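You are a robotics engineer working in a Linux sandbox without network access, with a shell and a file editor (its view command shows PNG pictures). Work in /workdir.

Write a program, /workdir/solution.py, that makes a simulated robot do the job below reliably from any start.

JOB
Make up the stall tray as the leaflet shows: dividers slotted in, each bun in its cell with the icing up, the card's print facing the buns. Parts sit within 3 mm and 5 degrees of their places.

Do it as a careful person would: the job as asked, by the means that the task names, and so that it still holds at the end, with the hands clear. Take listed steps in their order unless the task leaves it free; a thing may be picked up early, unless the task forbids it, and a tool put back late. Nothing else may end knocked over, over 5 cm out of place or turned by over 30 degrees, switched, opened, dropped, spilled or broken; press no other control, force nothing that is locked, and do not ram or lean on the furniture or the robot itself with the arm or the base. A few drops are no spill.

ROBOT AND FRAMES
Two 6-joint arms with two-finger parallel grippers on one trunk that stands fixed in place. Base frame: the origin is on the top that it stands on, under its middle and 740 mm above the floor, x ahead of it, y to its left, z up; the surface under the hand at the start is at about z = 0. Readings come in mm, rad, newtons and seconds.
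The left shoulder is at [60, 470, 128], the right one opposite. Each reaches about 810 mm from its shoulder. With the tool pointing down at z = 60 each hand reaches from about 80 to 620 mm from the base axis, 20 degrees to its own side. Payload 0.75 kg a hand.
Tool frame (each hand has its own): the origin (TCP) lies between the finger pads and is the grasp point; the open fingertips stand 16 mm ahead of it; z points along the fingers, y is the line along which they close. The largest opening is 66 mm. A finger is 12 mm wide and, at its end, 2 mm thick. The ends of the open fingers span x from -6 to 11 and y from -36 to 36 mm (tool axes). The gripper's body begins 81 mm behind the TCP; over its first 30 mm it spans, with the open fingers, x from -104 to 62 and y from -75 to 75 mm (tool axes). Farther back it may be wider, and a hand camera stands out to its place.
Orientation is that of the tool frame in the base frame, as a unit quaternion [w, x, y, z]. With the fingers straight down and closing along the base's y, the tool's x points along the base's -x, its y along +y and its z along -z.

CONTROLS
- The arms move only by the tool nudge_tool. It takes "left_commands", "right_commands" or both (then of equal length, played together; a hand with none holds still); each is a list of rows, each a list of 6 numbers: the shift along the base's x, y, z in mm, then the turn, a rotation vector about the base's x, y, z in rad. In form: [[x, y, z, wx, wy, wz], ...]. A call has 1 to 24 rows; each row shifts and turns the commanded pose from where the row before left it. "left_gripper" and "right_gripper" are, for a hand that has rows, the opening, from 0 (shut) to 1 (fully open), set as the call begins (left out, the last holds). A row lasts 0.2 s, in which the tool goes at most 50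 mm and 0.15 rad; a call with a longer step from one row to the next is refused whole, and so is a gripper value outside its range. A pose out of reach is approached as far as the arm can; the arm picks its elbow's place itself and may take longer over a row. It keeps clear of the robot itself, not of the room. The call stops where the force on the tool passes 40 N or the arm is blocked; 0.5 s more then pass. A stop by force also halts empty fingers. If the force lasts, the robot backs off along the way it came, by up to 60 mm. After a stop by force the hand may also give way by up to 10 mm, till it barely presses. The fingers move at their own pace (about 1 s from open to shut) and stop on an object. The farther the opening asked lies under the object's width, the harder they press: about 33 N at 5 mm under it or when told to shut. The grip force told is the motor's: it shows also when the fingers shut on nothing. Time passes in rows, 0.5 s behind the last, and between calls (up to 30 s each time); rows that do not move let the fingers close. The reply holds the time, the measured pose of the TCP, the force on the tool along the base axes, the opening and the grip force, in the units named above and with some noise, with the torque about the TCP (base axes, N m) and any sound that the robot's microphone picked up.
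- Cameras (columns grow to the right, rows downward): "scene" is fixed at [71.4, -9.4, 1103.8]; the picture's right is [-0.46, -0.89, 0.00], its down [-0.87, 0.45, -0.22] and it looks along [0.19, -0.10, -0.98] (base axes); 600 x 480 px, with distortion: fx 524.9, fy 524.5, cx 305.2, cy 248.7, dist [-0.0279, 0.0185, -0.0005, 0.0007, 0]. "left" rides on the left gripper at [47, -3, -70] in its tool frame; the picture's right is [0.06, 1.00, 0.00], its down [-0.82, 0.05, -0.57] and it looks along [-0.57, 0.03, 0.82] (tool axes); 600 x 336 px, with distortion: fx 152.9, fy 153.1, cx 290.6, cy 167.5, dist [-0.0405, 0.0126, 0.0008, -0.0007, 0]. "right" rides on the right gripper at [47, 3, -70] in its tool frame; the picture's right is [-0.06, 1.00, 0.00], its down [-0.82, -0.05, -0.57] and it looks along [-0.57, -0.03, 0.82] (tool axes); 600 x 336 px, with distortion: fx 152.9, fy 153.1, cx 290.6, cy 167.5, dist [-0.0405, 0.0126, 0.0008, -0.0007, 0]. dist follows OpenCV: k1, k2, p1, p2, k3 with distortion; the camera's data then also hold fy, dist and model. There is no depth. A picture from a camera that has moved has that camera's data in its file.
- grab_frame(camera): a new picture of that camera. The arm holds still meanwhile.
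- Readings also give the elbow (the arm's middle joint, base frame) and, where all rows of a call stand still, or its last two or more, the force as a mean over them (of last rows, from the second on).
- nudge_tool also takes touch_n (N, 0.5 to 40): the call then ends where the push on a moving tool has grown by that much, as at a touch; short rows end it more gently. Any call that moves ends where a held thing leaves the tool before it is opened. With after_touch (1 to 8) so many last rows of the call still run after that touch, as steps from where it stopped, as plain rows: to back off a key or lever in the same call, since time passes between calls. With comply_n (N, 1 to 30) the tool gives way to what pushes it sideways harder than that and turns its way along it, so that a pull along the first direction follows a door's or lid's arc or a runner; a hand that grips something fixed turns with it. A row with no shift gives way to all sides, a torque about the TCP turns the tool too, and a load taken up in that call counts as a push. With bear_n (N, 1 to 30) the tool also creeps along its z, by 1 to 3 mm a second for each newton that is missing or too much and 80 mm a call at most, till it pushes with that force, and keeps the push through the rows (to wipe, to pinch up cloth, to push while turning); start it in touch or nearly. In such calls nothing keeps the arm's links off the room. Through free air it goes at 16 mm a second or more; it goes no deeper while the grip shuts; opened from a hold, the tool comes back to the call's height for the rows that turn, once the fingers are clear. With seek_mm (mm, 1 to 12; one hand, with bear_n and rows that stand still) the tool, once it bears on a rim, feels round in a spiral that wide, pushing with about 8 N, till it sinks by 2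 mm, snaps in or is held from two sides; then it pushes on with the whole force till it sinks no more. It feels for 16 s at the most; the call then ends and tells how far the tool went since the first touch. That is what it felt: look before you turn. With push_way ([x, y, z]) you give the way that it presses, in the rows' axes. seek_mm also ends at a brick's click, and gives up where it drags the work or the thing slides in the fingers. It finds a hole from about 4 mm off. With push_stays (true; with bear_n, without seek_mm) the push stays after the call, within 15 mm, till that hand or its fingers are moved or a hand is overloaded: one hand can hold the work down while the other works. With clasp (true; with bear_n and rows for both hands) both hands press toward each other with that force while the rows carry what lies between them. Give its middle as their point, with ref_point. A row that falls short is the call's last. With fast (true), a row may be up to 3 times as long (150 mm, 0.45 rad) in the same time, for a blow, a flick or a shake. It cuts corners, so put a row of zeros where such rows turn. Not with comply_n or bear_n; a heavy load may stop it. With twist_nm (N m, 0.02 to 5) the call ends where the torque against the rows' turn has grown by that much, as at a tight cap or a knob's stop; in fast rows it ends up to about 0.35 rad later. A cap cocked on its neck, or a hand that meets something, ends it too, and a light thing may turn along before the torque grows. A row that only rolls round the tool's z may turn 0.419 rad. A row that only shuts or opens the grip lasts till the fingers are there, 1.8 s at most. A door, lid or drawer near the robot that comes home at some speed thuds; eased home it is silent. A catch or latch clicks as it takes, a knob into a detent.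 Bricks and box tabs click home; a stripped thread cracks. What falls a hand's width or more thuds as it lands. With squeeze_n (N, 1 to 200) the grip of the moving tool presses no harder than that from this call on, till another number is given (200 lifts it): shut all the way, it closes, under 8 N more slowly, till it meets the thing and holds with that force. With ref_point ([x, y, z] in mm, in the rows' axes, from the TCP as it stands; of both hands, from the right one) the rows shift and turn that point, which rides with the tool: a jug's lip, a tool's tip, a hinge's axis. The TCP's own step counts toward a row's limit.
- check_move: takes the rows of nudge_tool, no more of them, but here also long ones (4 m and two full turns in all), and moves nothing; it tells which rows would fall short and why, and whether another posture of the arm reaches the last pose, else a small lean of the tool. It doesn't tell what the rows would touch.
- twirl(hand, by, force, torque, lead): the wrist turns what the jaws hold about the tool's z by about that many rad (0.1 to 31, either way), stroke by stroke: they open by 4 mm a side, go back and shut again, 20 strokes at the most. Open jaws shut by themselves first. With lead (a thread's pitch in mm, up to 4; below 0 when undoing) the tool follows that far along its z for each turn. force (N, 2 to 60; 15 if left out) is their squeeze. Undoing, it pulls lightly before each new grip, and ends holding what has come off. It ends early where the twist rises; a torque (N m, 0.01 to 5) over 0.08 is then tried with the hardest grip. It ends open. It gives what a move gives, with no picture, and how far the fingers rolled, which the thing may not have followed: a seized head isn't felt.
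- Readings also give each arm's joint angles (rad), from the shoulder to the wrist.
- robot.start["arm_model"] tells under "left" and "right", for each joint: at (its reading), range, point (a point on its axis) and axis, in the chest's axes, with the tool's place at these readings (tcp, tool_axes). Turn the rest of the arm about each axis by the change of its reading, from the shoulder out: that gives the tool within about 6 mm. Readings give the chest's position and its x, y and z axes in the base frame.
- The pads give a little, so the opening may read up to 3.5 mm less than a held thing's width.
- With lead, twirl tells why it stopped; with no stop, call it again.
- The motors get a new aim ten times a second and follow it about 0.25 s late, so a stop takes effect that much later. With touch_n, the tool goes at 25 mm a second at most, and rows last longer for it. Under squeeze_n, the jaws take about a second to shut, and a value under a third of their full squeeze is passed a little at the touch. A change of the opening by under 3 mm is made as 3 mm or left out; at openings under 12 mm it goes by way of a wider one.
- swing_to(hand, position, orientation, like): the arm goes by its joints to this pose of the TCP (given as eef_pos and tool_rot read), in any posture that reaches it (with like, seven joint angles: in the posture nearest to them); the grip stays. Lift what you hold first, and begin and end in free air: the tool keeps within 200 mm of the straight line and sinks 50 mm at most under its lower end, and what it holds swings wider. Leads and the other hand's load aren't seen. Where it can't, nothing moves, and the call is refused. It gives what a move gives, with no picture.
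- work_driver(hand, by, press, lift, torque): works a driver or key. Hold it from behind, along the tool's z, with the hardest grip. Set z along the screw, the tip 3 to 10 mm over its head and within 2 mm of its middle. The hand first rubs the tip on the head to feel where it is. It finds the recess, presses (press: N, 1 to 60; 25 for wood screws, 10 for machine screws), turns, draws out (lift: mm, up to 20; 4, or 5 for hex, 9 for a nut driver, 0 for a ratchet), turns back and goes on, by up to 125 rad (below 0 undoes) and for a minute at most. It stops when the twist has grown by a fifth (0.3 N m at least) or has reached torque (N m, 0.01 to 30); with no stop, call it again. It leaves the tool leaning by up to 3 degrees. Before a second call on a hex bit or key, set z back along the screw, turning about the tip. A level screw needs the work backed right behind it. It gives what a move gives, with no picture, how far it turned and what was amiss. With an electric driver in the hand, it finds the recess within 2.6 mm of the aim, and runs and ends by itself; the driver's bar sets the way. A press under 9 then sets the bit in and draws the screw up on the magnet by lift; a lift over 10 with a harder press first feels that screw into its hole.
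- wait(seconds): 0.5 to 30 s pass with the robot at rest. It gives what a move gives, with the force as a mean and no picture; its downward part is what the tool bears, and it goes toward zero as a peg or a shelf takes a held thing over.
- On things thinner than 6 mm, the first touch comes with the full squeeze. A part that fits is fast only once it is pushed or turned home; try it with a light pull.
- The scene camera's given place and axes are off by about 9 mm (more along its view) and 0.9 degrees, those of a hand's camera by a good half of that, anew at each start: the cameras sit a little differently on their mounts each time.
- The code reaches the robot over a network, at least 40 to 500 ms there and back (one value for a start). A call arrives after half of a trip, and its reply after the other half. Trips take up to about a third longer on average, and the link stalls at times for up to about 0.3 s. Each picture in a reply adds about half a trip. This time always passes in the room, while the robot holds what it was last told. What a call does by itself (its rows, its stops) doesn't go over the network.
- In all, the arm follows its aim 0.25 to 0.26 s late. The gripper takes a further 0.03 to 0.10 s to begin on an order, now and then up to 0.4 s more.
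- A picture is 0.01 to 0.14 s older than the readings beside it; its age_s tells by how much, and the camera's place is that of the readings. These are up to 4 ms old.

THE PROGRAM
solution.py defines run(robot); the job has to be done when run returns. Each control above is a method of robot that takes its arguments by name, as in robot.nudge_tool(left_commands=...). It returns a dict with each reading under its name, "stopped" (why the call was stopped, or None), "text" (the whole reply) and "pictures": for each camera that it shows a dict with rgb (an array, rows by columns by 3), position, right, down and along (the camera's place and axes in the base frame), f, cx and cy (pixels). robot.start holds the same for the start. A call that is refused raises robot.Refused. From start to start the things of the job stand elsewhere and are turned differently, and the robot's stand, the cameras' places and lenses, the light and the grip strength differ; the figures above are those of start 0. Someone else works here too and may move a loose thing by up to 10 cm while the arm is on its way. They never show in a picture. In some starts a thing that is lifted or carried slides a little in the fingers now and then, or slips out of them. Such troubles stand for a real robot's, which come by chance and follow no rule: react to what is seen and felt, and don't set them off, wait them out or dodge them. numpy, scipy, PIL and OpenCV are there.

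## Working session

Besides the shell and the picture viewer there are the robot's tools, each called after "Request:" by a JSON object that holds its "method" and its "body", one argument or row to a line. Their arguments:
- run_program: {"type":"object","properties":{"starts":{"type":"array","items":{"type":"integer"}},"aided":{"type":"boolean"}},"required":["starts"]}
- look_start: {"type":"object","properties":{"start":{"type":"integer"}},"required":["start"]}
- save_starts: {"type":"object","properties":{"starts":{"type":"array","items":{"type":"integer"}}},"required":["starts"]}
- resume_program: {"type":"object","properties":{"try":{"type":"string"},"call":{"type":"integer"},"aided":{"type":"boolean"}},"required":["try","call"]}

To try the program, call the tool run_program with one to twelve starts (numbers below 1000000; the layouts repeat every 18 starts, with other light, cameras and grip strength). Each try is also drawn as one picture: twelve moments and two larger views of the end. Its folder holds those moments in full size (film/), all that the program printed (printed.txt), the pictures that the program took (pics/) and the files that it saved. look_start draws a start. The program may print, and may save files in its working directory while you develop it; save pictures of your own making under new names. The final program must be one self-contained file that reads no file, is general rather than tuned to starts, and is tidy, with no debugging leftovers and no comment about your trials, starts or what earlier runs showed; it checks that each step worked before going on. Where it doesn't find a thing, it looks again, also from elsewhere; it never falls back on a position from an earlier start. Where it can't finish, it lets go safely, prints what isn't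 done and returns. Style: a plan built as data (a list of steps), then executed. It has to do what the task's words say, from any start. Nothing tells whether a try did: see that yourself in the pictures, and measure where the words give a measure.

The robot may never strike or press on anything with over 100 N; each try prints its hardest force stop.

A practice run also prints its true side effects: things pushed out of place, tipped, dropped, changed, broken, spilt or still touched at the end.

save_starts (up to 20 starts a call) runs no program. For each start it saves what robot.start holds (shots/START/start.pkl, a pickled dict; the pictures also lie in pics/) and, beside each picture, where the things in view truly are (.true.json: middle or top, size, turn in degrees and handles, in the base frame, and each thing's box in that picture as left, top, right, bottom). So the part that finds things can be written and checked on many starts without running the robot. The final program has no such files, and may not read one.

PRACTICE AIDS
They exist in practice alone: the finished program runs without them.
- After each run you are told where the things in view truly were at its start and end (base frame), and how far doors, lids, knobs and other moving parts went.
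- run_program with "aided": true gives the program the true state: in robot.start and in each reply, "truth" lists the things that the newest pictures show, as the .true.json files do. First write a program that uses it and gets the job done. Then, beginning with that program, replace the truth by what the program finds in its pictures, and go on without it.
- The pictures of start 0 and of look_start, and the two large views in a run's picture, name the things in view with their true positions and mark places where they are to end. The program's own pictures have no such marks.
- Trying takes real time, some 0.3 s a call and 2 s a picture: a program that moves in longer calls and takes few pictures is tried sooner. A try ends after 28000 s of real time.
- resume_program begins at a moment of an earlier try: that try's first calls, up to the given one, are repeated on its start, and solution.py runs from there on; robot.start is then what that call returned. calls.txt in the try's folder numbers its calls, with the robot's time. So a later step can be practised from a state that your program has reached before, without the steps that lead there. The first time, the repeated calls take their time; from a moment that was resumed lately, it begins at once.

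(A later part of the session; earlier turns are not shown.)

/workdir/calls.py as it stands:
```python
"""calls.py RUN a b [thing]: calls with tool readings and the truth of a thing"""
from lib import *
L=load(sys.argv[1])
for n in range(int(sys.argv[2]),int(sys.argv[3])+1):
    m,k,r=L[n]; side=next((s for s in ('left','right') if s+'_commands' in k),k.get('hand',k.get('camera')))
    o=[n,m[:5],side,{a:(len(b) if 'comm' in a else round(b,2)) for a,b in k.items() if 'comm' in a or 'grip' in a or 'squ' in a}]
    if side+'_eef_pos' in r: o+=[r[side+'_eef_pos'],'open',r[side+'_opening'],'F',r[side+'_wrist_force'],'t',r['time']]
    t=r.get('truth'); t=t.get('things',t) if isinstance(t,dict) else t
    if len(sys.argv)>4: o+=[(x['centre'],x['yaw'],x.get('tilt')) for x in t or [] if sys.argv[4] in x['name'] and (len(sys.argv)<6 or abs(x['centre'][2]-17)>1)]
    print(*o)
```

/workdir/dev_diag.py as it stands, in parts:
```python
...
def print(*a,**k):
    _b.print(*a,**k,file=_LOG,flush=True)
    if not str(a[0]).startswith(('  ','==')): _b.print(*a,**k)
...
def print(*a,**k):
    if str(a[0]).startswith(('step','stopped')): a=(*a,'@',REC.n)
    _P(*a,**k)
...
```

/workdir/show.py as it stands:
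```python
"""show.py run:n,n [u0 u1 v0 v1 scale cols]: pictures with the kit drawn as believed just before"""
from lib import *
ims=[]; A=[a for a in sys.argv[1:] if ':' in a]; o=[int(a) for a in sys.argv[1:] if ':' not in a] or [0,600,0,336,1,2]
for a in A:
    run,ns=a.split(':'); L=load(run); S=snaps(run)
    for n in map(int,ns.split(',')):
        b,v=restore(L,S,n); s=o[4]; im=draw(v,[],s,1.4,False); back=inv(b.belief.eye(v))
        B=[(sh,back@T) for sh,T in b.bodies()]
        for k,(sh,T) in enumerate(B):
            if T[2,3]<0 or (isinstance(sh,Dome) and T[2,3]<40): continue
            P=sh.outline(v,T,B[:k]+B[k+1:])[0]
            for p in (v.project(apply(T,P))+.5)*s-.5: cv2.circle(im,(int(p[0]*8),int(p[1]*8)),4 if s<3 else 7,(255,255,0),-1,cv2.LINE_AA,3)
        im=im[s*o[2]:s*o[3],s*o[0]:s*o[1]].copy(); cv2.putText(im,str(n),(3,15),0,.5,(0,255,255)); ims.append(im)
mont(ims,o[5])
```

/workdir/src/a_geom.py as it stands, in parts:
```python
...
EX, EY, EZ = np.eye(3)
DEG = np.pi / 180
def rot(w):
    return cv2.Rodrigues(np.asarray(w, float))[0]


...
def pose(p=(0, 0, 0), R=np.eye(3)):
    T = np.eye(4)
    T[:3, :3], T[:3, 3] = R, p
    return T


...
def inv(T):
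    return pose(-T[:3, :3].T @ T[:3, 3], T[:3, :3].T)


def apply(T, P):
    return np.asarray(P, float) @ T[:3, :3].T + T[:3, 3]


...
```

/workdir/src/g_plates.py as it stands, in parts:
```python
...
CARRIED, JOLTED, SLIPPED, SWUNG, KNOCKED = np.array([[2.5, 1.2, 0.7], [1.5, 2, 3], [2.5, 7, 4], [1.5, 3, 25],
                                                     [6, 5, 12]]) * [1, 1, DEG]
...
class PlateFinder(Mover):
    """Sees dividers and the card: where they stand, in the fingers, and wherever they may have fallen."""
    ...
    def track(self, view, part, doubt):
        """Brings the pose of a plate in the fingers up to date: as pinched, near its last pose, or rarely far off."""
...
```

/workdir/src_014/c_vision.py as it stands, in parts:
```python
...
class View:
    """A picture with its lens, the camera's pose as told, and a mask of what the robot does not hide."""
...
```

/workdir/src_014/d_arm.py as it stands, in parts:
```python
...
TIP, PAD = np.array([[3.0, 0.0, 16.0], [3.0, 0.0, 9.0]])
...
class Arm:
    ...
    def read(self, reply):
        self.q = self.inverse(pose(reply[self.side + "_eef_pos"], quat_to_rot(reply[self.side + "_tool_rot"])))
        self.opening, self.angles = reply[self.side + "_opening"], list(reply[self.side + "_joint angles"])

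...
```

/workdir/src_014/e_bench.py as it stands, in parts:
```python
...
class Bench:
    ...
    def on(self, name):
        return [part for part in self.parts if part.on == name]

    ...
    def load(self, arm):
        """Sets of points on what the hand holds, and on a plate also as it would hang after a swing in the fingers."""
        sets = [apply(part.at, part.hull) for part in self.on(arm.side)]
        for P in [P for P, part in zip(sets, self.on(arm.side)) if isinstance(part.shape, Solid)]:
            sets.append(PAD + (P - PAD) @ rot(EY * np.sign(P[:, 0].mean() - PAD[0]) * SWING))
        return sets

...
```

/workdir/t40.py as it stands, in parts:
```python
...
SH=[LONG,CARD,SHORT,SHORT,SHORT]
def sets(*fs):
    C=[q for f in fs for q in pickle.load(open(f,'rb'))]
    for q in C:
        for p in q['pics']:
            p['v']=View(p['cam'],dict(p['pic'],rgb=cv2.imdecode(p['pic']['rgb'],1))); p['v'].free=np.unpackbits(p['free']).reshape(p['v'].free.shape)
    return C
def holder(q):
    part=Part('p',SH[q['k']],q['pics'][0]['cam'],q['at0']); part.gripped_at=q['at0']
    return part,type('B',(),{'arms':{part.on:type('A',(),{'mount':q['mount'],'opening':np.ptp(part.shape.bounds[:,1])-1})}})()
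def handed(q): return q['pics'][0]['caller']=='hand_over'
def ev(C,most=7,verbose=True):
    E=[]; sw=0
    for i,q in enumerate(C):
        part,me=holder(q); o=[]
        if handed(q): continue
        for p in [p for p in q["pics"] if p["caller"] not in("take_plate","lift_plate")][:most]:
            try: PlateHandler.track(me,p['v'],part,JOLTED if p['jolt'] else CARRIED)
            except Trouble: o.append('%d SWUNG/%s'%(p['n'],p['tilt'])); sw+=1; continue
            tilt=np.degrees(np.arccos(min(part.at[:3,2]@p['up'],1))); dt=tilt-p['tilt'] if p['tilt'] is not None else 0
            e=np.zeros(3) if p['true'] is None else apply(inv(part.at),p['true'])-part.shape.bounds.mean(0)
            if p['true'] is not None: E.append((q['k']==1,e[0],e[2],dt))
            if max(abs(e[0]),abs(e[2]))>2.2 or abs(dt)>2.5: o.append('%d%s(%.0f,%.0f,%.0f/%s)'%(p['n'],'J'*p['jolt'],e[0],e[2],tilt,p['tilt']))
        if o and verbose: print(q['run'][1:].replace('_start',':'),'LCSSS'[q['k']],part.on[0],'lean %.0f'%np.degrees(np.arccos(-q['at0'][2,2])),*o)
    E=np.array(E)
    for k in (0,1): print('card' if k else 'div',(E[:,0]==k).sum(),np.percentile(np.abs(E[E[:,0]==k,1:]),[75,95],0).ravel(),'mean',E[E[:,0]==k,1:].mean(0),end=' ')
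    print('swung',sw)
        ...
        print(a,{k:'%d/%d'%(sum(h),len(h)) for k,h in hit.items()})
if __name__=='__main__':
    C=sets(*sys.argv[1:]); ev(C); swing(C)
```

View /workdir/v/a.png

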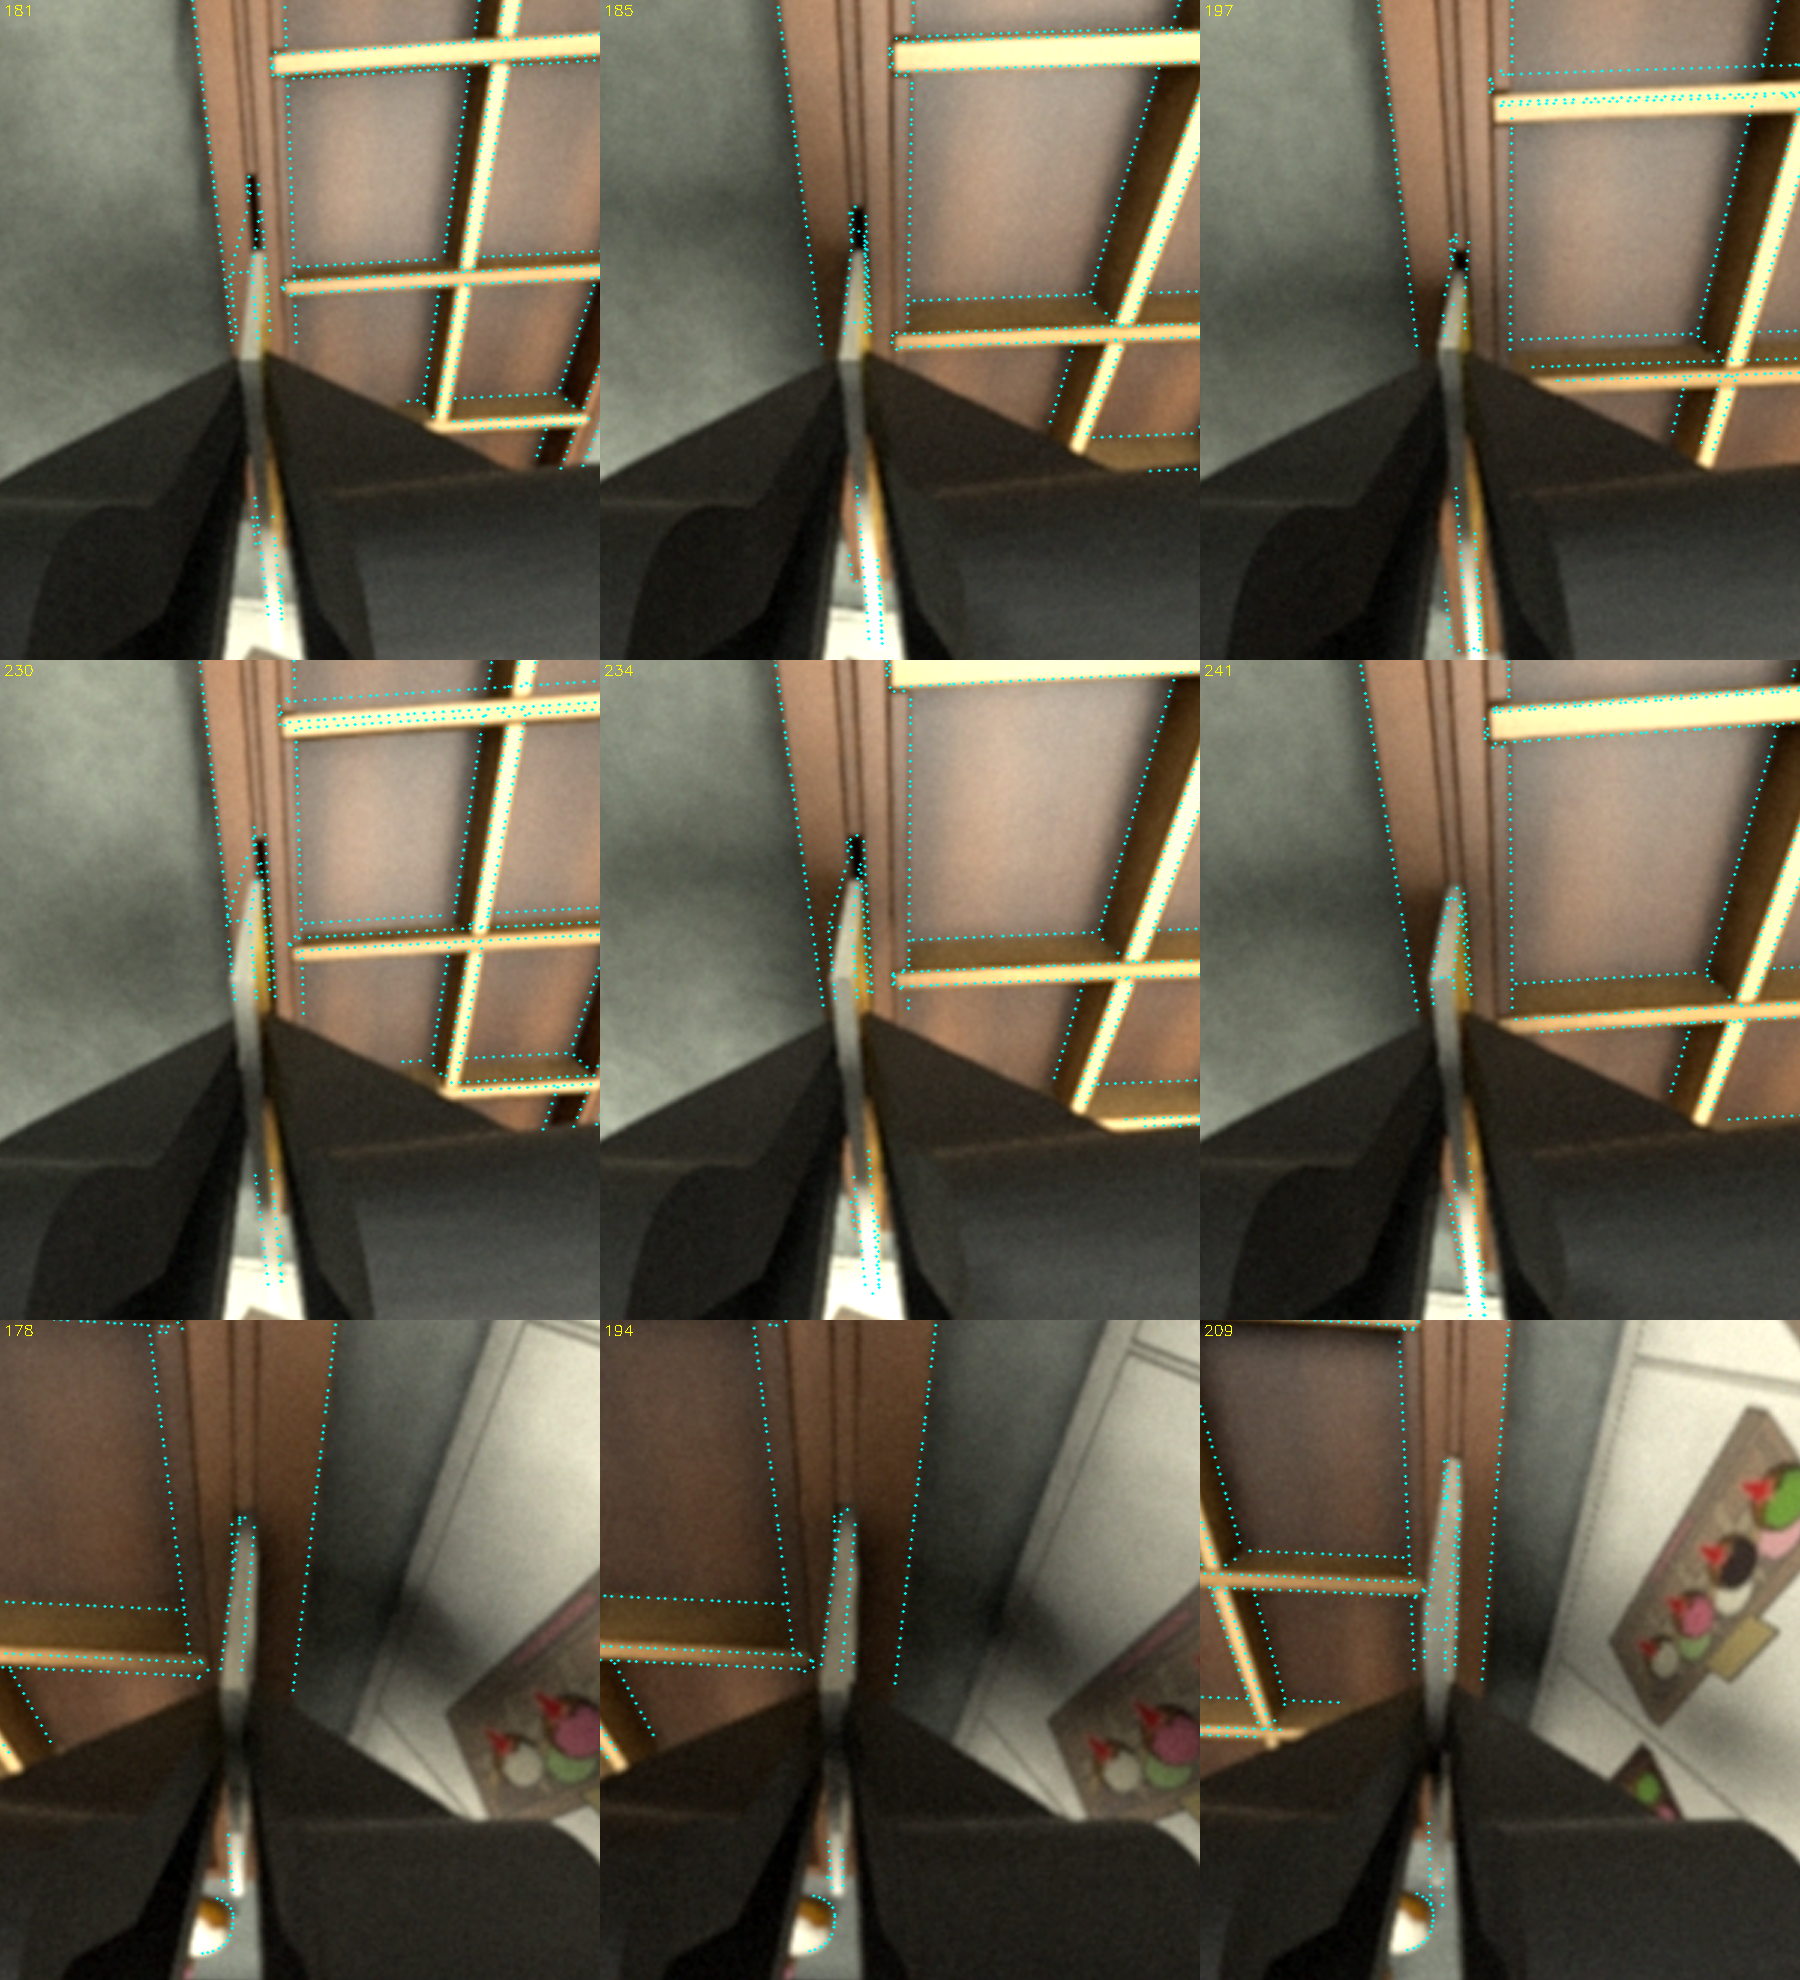

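```bash
cd /workdir && for r in 3 4; do grep -B9 -A5 "divider has slipped" runs/014_start$r/diag.txt | cut -c1-130; echo ======; done; cat plateset.py
```

```text
  lost after survey [] leaflets 1 card yaw 0.0
== step 1 long divider stand t 34.6 call 11
     11 plan left ++40/+0 None left ++40/+0
     13 spot long divider stand 0.82 [-0.39  0.07  0.08 -0.04 -0.01 -0.04]
     15 spot long divider stand 0.78 [ 0.23 -0.12  0.12 -0.45 -0.03 -0.  ]
     18 took left open 4.1 slip [-1.42 -0.   -0.66 -0.    0.22  0.  ]
     21 slide [ 0.    0.93 -0.57]
     21 seen [  3.15  -0.07 172.2 ] tilt 1.9 true-seen [ 0.5  0.9 -4.2] tilt 5 [ 0.1  0.5 -0.6]
     23 slide [-1.    0.07 -5.07]
step 1: the long divider has slipped in the fingers @ 23
  == 28 stock long divider left [204.27 470.67 266.59]
     28 plan left +-40/+0 None left +-40/+0
     34 stood [ 0.79 -0.59  0.    0.1  -0.09  0.04] tip z 14.751636698063365
     37 regrip left at [215.4  349.31] open 4.1 slip [ 0.86  0.   -0.33  0.   -0.07  0.  ]
     41 slide [ 0.2  -0.2   1.17]
--
     87 slide [ 0.    0.6  -0.39]
     87 seen [-71.22   0.69  17.41] tilt 0.7 true-seen [-0.3  0.  -0.4] tilt 0 [ 0.1  0.8 -0.4]
     91 spot short divider lost 0.65 [ 0.48  0.06  1.67 -0.11  0.32 -0.21]
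== step 3 short divider stand t 254.6 call 91
     91 plan left +-30/+10 None left +-30/+10
     93 spot short divider stand 0.82 [ 0.62 -0.02  0.06 -0.12 -0.01  0.07]
     95 spot short divider stand 0.79 [-0.01 -0.02  0.   -0.06  0.01  0.01]
     98 took left open 4.1 slip [ 0.47 -0.   -0.17 -0.   -0.12 -0.  ]
     101 slide [-0.1   0.6   5.57]
step 3: the short divider has slipped in the fingers @ 101
  == 105 stock short divider left [347.9  470.3  124.16]
     105 plan left +-30/+10 None left +-30/+10
     110 stood [-0.76 -0.6   0.   -0.08 -0.04 -0.06] tip z 15.996700780750576
     113 regrip left at [213.86 244.7 ] open 4.1 slip [ 0.98  0.   -0.55  0.   -0.03 -0.  ]
     116 slide [-3.3  -0.73  0.3 ]
======
     37 spot long divider lost 0.84 [-0.71  0.   -1.05 -0.1   0.51  0.05]
== step 2 short divider stand t 93.1 call 37
     37 plan left -+30/+10 None left -+30/+10
     40 spot short divider stand 0.83 [ 0.23  0.06  0.    0.14 -0.01 -0.12]
     42 spot short divider stand 0.67 [ 0.03 -0.02  0.05  0.12  0.   -0.08]
     45 took left open 4.2 slip [ 0.35 -0.   -0.14 -0.   -0.18 -0.  ]
     48 slide [0.5  0.4  0.39]
     48 seen [-73.71  -0.47 128.73] tilt 0.6 true-seen [-0.   0.6 -0.7] tilt 0 [0.4 0.6 0.4]
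     50 slide [ 1.2  -0.8  20.63]
step 2: the short divider has slipped in the fingers @ 50
  == 55 stock short divider left [344.78 471.12 125.62]
     55 plan left -+30/+10 None left -+30/+10
     60 stood [ 1.35  0.59  0.    0.04  0.11 -0.08] tip z 14.770768142744874
     63 regrip left at [356.52 456.56] open 4.2 slip [ 0.87 -0.   -0.51 -0.   -0.05 -0.  ]
     67 slide [1.4  0.6  0.58]
     67 seen [-70.56   0.8  131.92] tilt 0.8 true-seen [-0.   1.1 -0.9] tilt 1 [1.3 0.9 0.6]
     69 slide [ 1.6  -2.27 23.53]
step 2: the short divider has slipped in the fingers @ 69
  == 74 stock short divider left [344.07 470.07 124.43]
     74 plan left -+30/+10 None left -+30/+10
     79 stood [-0.06 -0.79  0.   -0.2   0.22  0.02] tip z 13.980126652676567
     82 regrip left at [354.78 454.06] open 4.2 slip [ 0.31 -0.   -0.21 -0.    0.07 -0.  ]
     86 slide [0.85 0.   0.58]
======
"""plateset.py OUT RUN... : sequences of pictures of held plates with their true middle in the tool frame"""
from lib import *
out=[]
for run in sys.argv[2:]:
  L=load(run); S=snaps(run); seq={}
  for n in sorted(S):
    s=S[n]
    for key in list(seq):
        if s['parts'][key[0]][1]!=key[1] or s['caller'] in('regrip','lift_plate'): del seq[key]
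    if s['cam']=='scene' or s['caller'] not in('take_plate','lift_plate','hand_over','lower','carry'): continue
    b,v=restore(L,S,n); parts=b.on(v.camera)
    if not parts: continue
    part=parts[0]; key=(b.parts.index(part),v.camera); arm=b.arms[v.camera]
    if key not in seq: seq[key]=dict(run=run,k=key[0],at0=part.gripped_at,mount=arm.mount,pics=[]); out.append(seq[key])
    true=None; tr=[t for t in s['truth'] if 'tray' in t['name']]; H=b.frame(v.camera); mid=apply(H@part.at,part.shape.bounds.mean(0))
    ts=[t for t in s['truth'] if part.name in t['name'] and 'stand' not in t['name']]
    t=min(ts,key=lambda t:np.linalg.norm(t['centre']-mid)) if ts else None
    if tr and t and s['caller']=='lower':
        T=b.sight(v,'tray')
        if T is not None: true=apply(inv(b.frame(v.camera))@T@inv(flat(*tr[0]['centre'][:2],0,tr[0]['yaw']*DEG)@flat(0,-8.1)),t['centre'])
    pic=dict(L[n][2]['pictures'][v.camera]); pic['rgb']=cv2.imencode('.png',pic['rgb'])[1]
    prev=seq[key]['pics']
    seq[key]['pics'].append(dict(n=n,cam=v.camera,pic=pic,free=np.packbits(v.free),true=true,tilt=t and t['tilt'],up=b.frame(v.camera)[2,:3],caller=s['caller'],
        jolt=bool(prev) and prev[-1]['caller']=='lower' and (n-prev[-1]['n']>2 or prev[-1]['jolt']) or (not prev and s['caller']=='hand_over')))
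pickle.dump(out,open(sys.argv[1],'wb')); print(len(out),sum(len(q['pics']) for q in out))
```

```bash
cd /workdir && grep -c "took" runs/014_*/diag.txt; grep -A2 "bun slid" runs/014_*/diag.txt | cut -c6-150 | head -70; python3 calls.py 014_start4 47 51 short 1 | cut -c1-250
```

```text
runs/014_start11/diag.txt:15
runs/014_start12/diag.txt:16
runs/014_start13/diag.txt:16
runs/014_start15/diag.txt:15
runs/014_start16/diag.txt:17
runs/014_start3/diag.txt:19
runs/014_start4/diag.txt:18
runs/014_start6/diag.txt:16
014_start11/diag.txt:     221 bun slid [-2.57 -2.93  5.3 ]
014_start11/diag.txt-     221 took right open 48.2 at [ 4.82 -0.39 -0.61] F 2.3
014_start11/diag.txt-     223 seen [40.   33.98 72.99] tilt 0.4 true-seen [-0.9 -0.6  0. ] tilt 0 []

014_start16/diag.txt:     158 bun slid [ 0.74  0.24 -6.45]
014_start16/diag.txt-     158 took right open 51.0 at [ 2.41 -0.04 13.71] F 2.2
014_start16/diag.txt-     167 spot strawberry bun table [ 0.03 -0.08 -0.19]
47 nudge left {'left_commands': 10} [401.1, 139.0, 137.1] open 4.2 F [-0.5, 0.6, -1.9] t 119.6 ([373.0, 136.0, 128.0], 4.0, 0)
48 grab_ left {} ([373.0, 136.0, 128.0], 4.0, 0)
49 nudge left {'left_commands': 11} [399.1, 137.0, 74.1] open 4.2 F [-4.5, 3.0, -2.6] t 123.0 ([370.0, 134.0, 68.0], 3.0, 5)
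50 grab_ left {} ([370.0, 134.0, 68.0], 3.0, 5)
51 nudge right {'right_commands': 8} [256.7, -471.5, 291.2] open 66.0 F [-3.8, -0.2, -4.1] t 125.4 ([371.0, 134.0, 68.0], 3.0, 5)
```

```bash
cd /workdir && python3 calls.py 014_start3 100 102 short 1 | cut -c1-200;python3 calls.py 014_start3 21 24 long | cut -c1-200; python3 show.py 014_start4:48,50,69,88 014_start3:23,101 220 380 0 336 2 6
```

```text
100 nudge left {'left_commands': 14} [386.6, 49.6, 142.6] open 4.1 F [3.3, -4.6, 2.1] t 277.3 ([418.0, 51.0, 128.0], 3.0, 5)
101 grab_ left {} ([418.0, 51.0, 128.0], 3.0, 5)
102 nudge right {'right_commands': 8} [254.2, -482.0, 288.3] open 66.0 F [0.1, 0.3, -0.4] t 279.8 ([418.0, 51.0, 128.0], 3.0, 5)
21 grab_ left {} ([418.0, 52.0, 168.0], 93.0, 5)
22 nudge left {'left_commands': 14} [415.2, 97.1, 79.8] open 4.1 F [8.5, -8.0, 0.0] t 67.7 ([419.0, 52.0, 64.0], 93.0, 1)
23 grab_ left {} ([419.0, 52.0, 64.0], 93.0, 1)
24 nudge right {'right_commands': 8} [254.4, -481.6, 287.7] open 66.0 F [-0.9, 0.0, -1.4] t 70.2 ([419.0, 53.0, 64.0], 93.0, 2)
```

View /workdir/v/a.png

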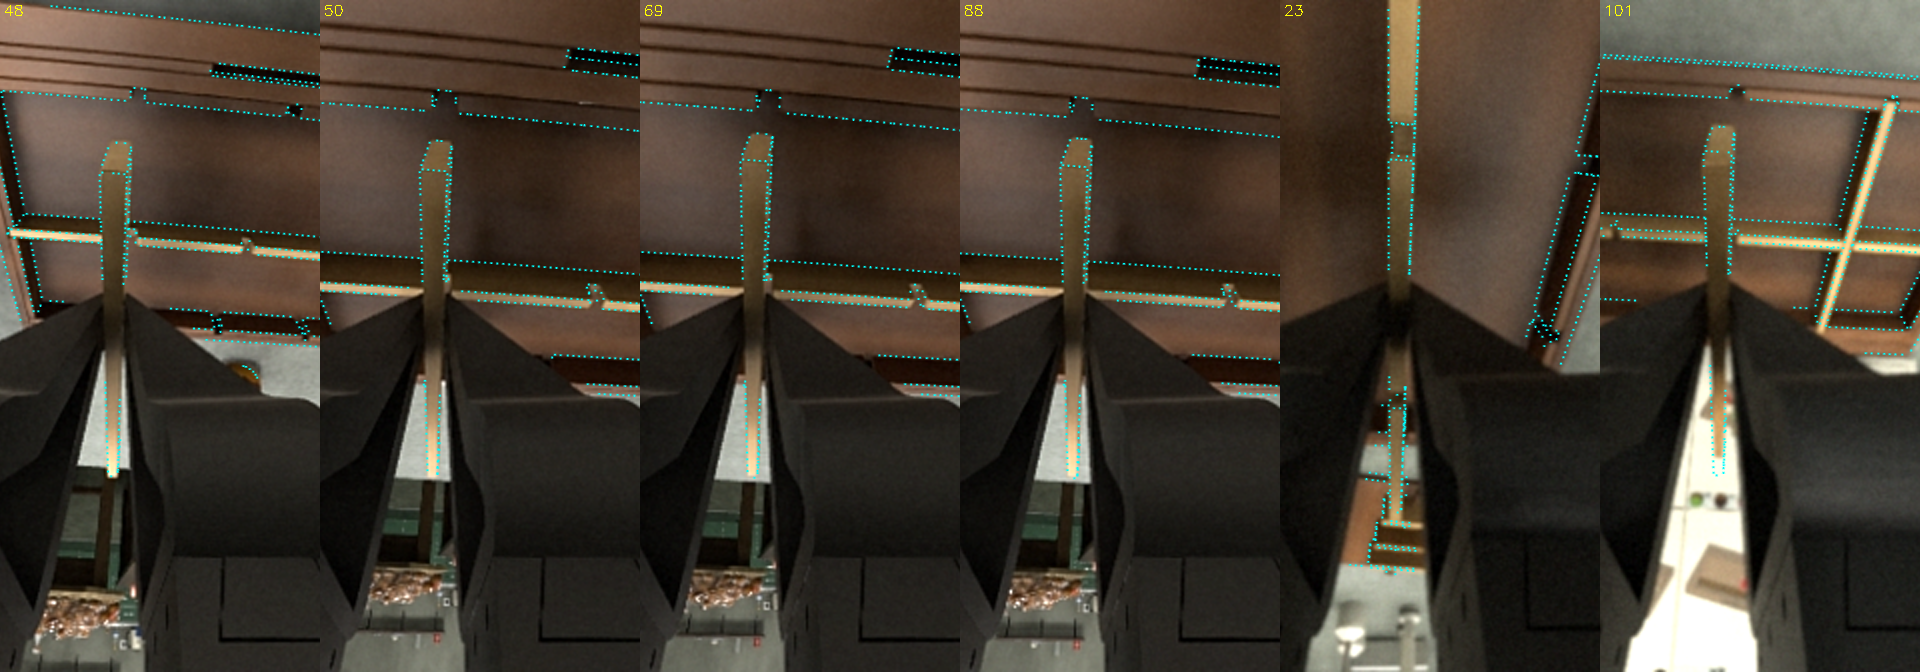

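```bash
cd /workdir && ls -d runs/01[0-4]* | tr '\n' ' '; ls -la pl*.pkl; python3 - <<'EOF'
import pickle
for f in ('pl1','pl2','pl3'):
    C=pickle.load(open(f'/workdir/{f}.pkl','rb')); print(f,sorted({q['run'] for q in C}),len(C))
EOF
sed -i "s/up=b.frame(v.camera)\[2,:3\],/up=b.frame(v.camera)[2,:3],H=H,at=part.at,/" plateset.py
sed -i "s/if s\['parts'\]\[key\[0\]\]\[1\]!=key\[1\] or s\['caller'\] in('regrip','lift_plate'): del seq\[key\]/if s['parts'][key[0]][1]!=key[1] or s['caller'] in('regrip','lift_plate') or s['parts'][key[0]][3] is None or not np.allclose(s['parts'][key[0]][3],seq[key]['at0']): del seq[key]/" plateset.py
(python3 plateset.py pl2.pkl $(cd runs; ls -d 012_*) & python3 plateset.py pl3.pkl $(cd runs; ls -d 013_*); wait; python3 plateset.py pl4.pkl $(cd runs; ls -d 014_*)) 2>&1 | tail
```

```text
runs/010_start0 runs/010_start10 runs/010_start4 runs/010_start6 runs/011_start0 runs/011_start10 runs/011_start4 runs/011_start6 runs/012_start1 runs/012_start10 runs/012_start2 runs/012_start3 runs/012_start5 runs/012_start6 runs/012_start7 runs/012_start9 runs/013_start1 runs/013_start14 runs/013_start2 runs/013_start3 runs/013_start6 runs/013_start7 runs/013_start8 runs/013_start9 runs/014_start11 runs/014_start12 runs/014_start13 runs/014_start15 runs/014_start16 runs/014_start3 runs/014_start4 runs/014_start6 -rw-r--r-- 1 agent agent 29869398 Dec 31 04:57 pl1.pkl
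-rw-r--r-- 1 agent agent 60200593 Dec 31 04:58 pl2.pkl
-rw-r--r-- 1 agent agent 81857073 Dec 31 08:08 pl3.pkl
pl1 ['012_start1', '012_start3', '012_start5', '012_start6'] 17
pl2 ['011_start0', '011_start4', '012_start10', '012_start7', '012_start9'] 31
pl3 ['013_start1', '013_start14', '013_start2', '013_start3', '013_start6', '013_start7', '013_start8', '013_start9'] 44
103 245
71 264
51 279
```

```bash
cd /workdir && python3 - <<'EOF'
s=open('plateset.py').read()
s=s.replace(" or s['parts'][key[0]][3] is None or not np.allclose(s['parts'][key[0]][3],seq[key]['at0']): del seq[key]"," or any(L[i][1].get(key[1]+'_gripper')==0 for i in range(seq[key]['pics'][-1]['n'],n)): del seq[key]")
open('plateset.py','w').write(s)
EOF
(python3 plateset.py pl2.pkl 012_start{1,2,3,5,6,7,9,10} & python3 plateset.py pl3.pkl $(cd runs; ls -d 013_*); wait; python3 plateset.py pl4.pkl $(cd runs; ls -d 014_*)) 2>&1 | tail; rm pl1.pkl
cat > t61.py <<'EOF'
from t40 import *
def ev(C,verbose=True,shift=0,most=9):
    E=[]; al=[]
    for i,q in enumerate(C):
        part,me=holder(q); o=[]
        if handed(q): continue
        part.at=part.gripped_at=q['at0']@pose(shift*EX); part.slack=8 if shift or q.get('wide') else 2.5
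        for p in [p for p in q["pics"] if p["caller"] not in("take_plate","lift_plate")][:most]:
            me.frame=lambda name:p['H']
            try: PlateFinder.track(me,p['v'],part,JOLTED if p['jolt'] else CARRIED)
            except Trouble:
                tb=np.degrees(np.arccos(min(q['at0'][:3,2]@p['up'],1))); al.append('%s/%d(%.0f/%s)'%(q['run'][1:].replace('_start',':'),p['n'],tb,p['tilt'])); break
            tilt=np.degrees(np.arccos(min(part.at[:3,2]@p['up'],1))); dt=tilt-p['tilt'] if p['tilt'] is not None else 0
            e=np.zeros(3) if p['true'] is None else apply(inv(part.at),p['true'])-part.shape.bounds.mean(0)
            if p['true'] is not None: E.append((q['k']==1,e[0],e[2],dt))
            if max(abs(e[0]),abs(e[2]))>2.7 or abs(dt)>3: o.append('%d%s(%.0f,%.0f,%.0f/%s)'%(p['n'],'J'*p['jolt'],e[0],e[2],tilt,p['tilt']))
        if o and verbose: print(q['run'][1:].replace('_start',':'),'LCSSS'[q['k']],part.on[0],*o)
    E=np.array(E)
    for k in (0,1): print('card' if k else 'div',(E[:,0]==k).sum(),np.percentile(np.abs(E[E[:,0]==k,1:]),[75,95],0).ravel(),end=' ')
    print('\nalarms',*al)
def swing(C,angles=(-25,-12,12,25)):
    for a in angles:
        hit={0:[],1:[],2:[]}
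        for q in C:
            if handed(q): continue
            for p in [p for p in q["pics"] if p["caller"]=='lower'][1:2]:
                part,me=holder(q); way=np.sign(inv(q['at0'])[0,3]); pad=apply(inv(q['at0']),PAD)*[1,0,1]; me.frame=lambda name:p['H']; part.slack=2.5
                part.at=part.gripped_at=q['at0']@pose(pad,rot(EY*way*a*DEG))@pose(-pad)
                try: PlateFinder.track(me,p['v'],part,CARRIED); hit[min(q['k'],2)].append(0)
                except Trouble: hit[min(q['k'],2)].append(1)
        print(a,*['%d/%d'%(sum(h),len(h)) for k,h in hit.items()],end=' | ')
    print()
def allsets(fs=('pl2.pkl','pl3.pkl','pl4.pkl')):
    C=sets(*fs)
    for q in C: q['wide']=q['pics'][0]['cam']=='right'
    return C
if __name__=='__main__':
    C=allsets(); t=time.time()
    if 'e' in sys.argv[1]: ev(C,'v' in sys.argv[1])
    if 's' in sys.argv[1]: swing(C)
    if 'w' in sys.argv[1]: ev(C,'v' in sys.argv[1],10,2); ev(C,'v' in sys.argv[1],-10,2)
    print('%.0fs'%(time.time()-t))
EOF
python3 t61.py ev > o1.txt 2>&1 & python3 t61.py s > o2.txt 2>&1; wait; cat o1.txt o2.txt
```

```text
38 245
44 264
51 279
Still running in the background as job /tmp/bash_jobs.1000/e29fd6dcdf68 (pid 8288).
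```

```bash
cd /workdir && cat o1.txt o2.txt
```

```text
-25 22/23 20/20 31/58 | -12 22/23 19/20 50/58 | 12 23/23 18/20 56/58 | 25 22/23 20/20 54/58 | 
21s
```

```bash
cd /workdir && cat /tmp/bash_jobs.1000/e29fd6dcdf68/stderr | tail -3; python3 - <<'EOF'
s=open('t40.py').read()
s=s.replace("""    for q in C:
        for p in q['pics']:
            p['v']=View(p['cam'],dict(p['pic'],rgb=cv2.imdecode(p['pic']['rgb'],1))); p['v'].free=np.unpackbits(p['free']).reshape(p['v'].free.shape)
""","""    for q in C: q['pics']=[Pic(p) for p in q['pics']]
""").replace("def sets(","""class Pic(dict):
    def __missing__(p,k):
        v=View(p['cam'],dict(p['pic'],rgb=cv2.imdecode(p['pic']['rgb'],1))); v.free=np.unpackbits(p['free']).reshape(v.free.shape); return v
def sets(""")
open('t40.py','w').write(s)
EOF
python3 t61.py ev
```

```text
12:5 L l 21(2,-4,2/4) 23(1,-3,3/2) 25(1,-4,4/2)
12:6 S l 75J(-1,3,1/1)
12:7 L l 44J(1,4,2/0)
12:7 C l 155J(-4,1,3/1)
12:9 C l 188J(-3,2,3/2) 194J(-3,2,5/4) 197J(-3,2,2/1)
13:1 S l 67J(1,-6,1/1) 74J(-3,-0,2/3)
13:1 C l 146(-1,-3,10/9) 148(-2,-3,10/9) 158J(-1,-3,2/1) 164J(0,-3,4/2) 167J(0,-3,2/1)
13:1 C l 196J(3,-1,3/1)
13:2 S l 72J(5,0,1/0)
13:3 L l 38J(1,3,1/2) 40J(2,3,1/2)
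13:7 L l 33J(-1,3,1/0)
13:7 S l 62J(9,2,0/0)
13:8 S l 116(0,0,0/5)
13:8 S r 143(-5,-2,1/0) 145(-5,-3,7/5) 147(-5,-1,6/5) 150J(-4,-1,6/6) 155J(-3,-2,1/0)
13:8 C l 181J(-4,2,2/2) 183J(-5,1,1/1)
13:9 S r 133(1,7,1/1) 135(2,5,5/5) 137(2,6,5/5) 139(8,5,5/4) 142J(7,5,9/6) 145J(7,6,2/1) 147J(2,7,0/0)
14:11 C l 169J(-6,2,2/0)
14:12 C l 138J(-4,1,0/0)
14:13 L l 29J(-0,3,1/2) 32J(-0,3,0/2)
14:15 S l 55J(-3,-0,1/1)
14:15 S l 116J(-3,1,1/1)
14:3 L l 21(-1,-4,2/5)
14:3 S l 116(3,0,0/2)
14:3 C l 178J(-5,-2,6/1)
14:3 C l 222J(-0,-1,4/0)
14:4 C l 188J(-3,0,2/2) 190J(-7,2,4/1)
14:6 L r 46(0,4,2/1) 50(0,3,3/4) 57J(-0,3,3/4) 60J(-0,3,0/2) 62J(0,3,1/2)
14:6 S l 88J(-3,-0,1/1)
14:6 C r 181(-8,-3,1/0) 183(-6,-4,11/10) 185(-10,-3,10/9) 190J(-7,-3,13/10) 194J(-7,-4,11/8) 197J(-7,-5,7/6)
14:6 C r 230(-6,-0,0/1) 232(-5,-0,10/9) 237J(2,-3,14/10) 241J(6,-4,15/7) 245J(-3,-1,4/0)
14:6 C r 262(-3,-1,10/7) 264(-3,-2,10/6) 269J(-3,-1,11/7)
div 473 [0.96 0.91 0.6  2.12 2.68 1.23] card 126 [2.15 1.92 1.29 6.35 3.25 3.52] 
alarms 12:1/51(0/21) 12:3/77(1/30) 13:3/55(8/5) 14:3/23(3/1) 14:3/101(0/5) 14:4/50(5/5) 14:4/69(5/5) 14:6/200(5/6) 14:6/215(0/13)
39s
```

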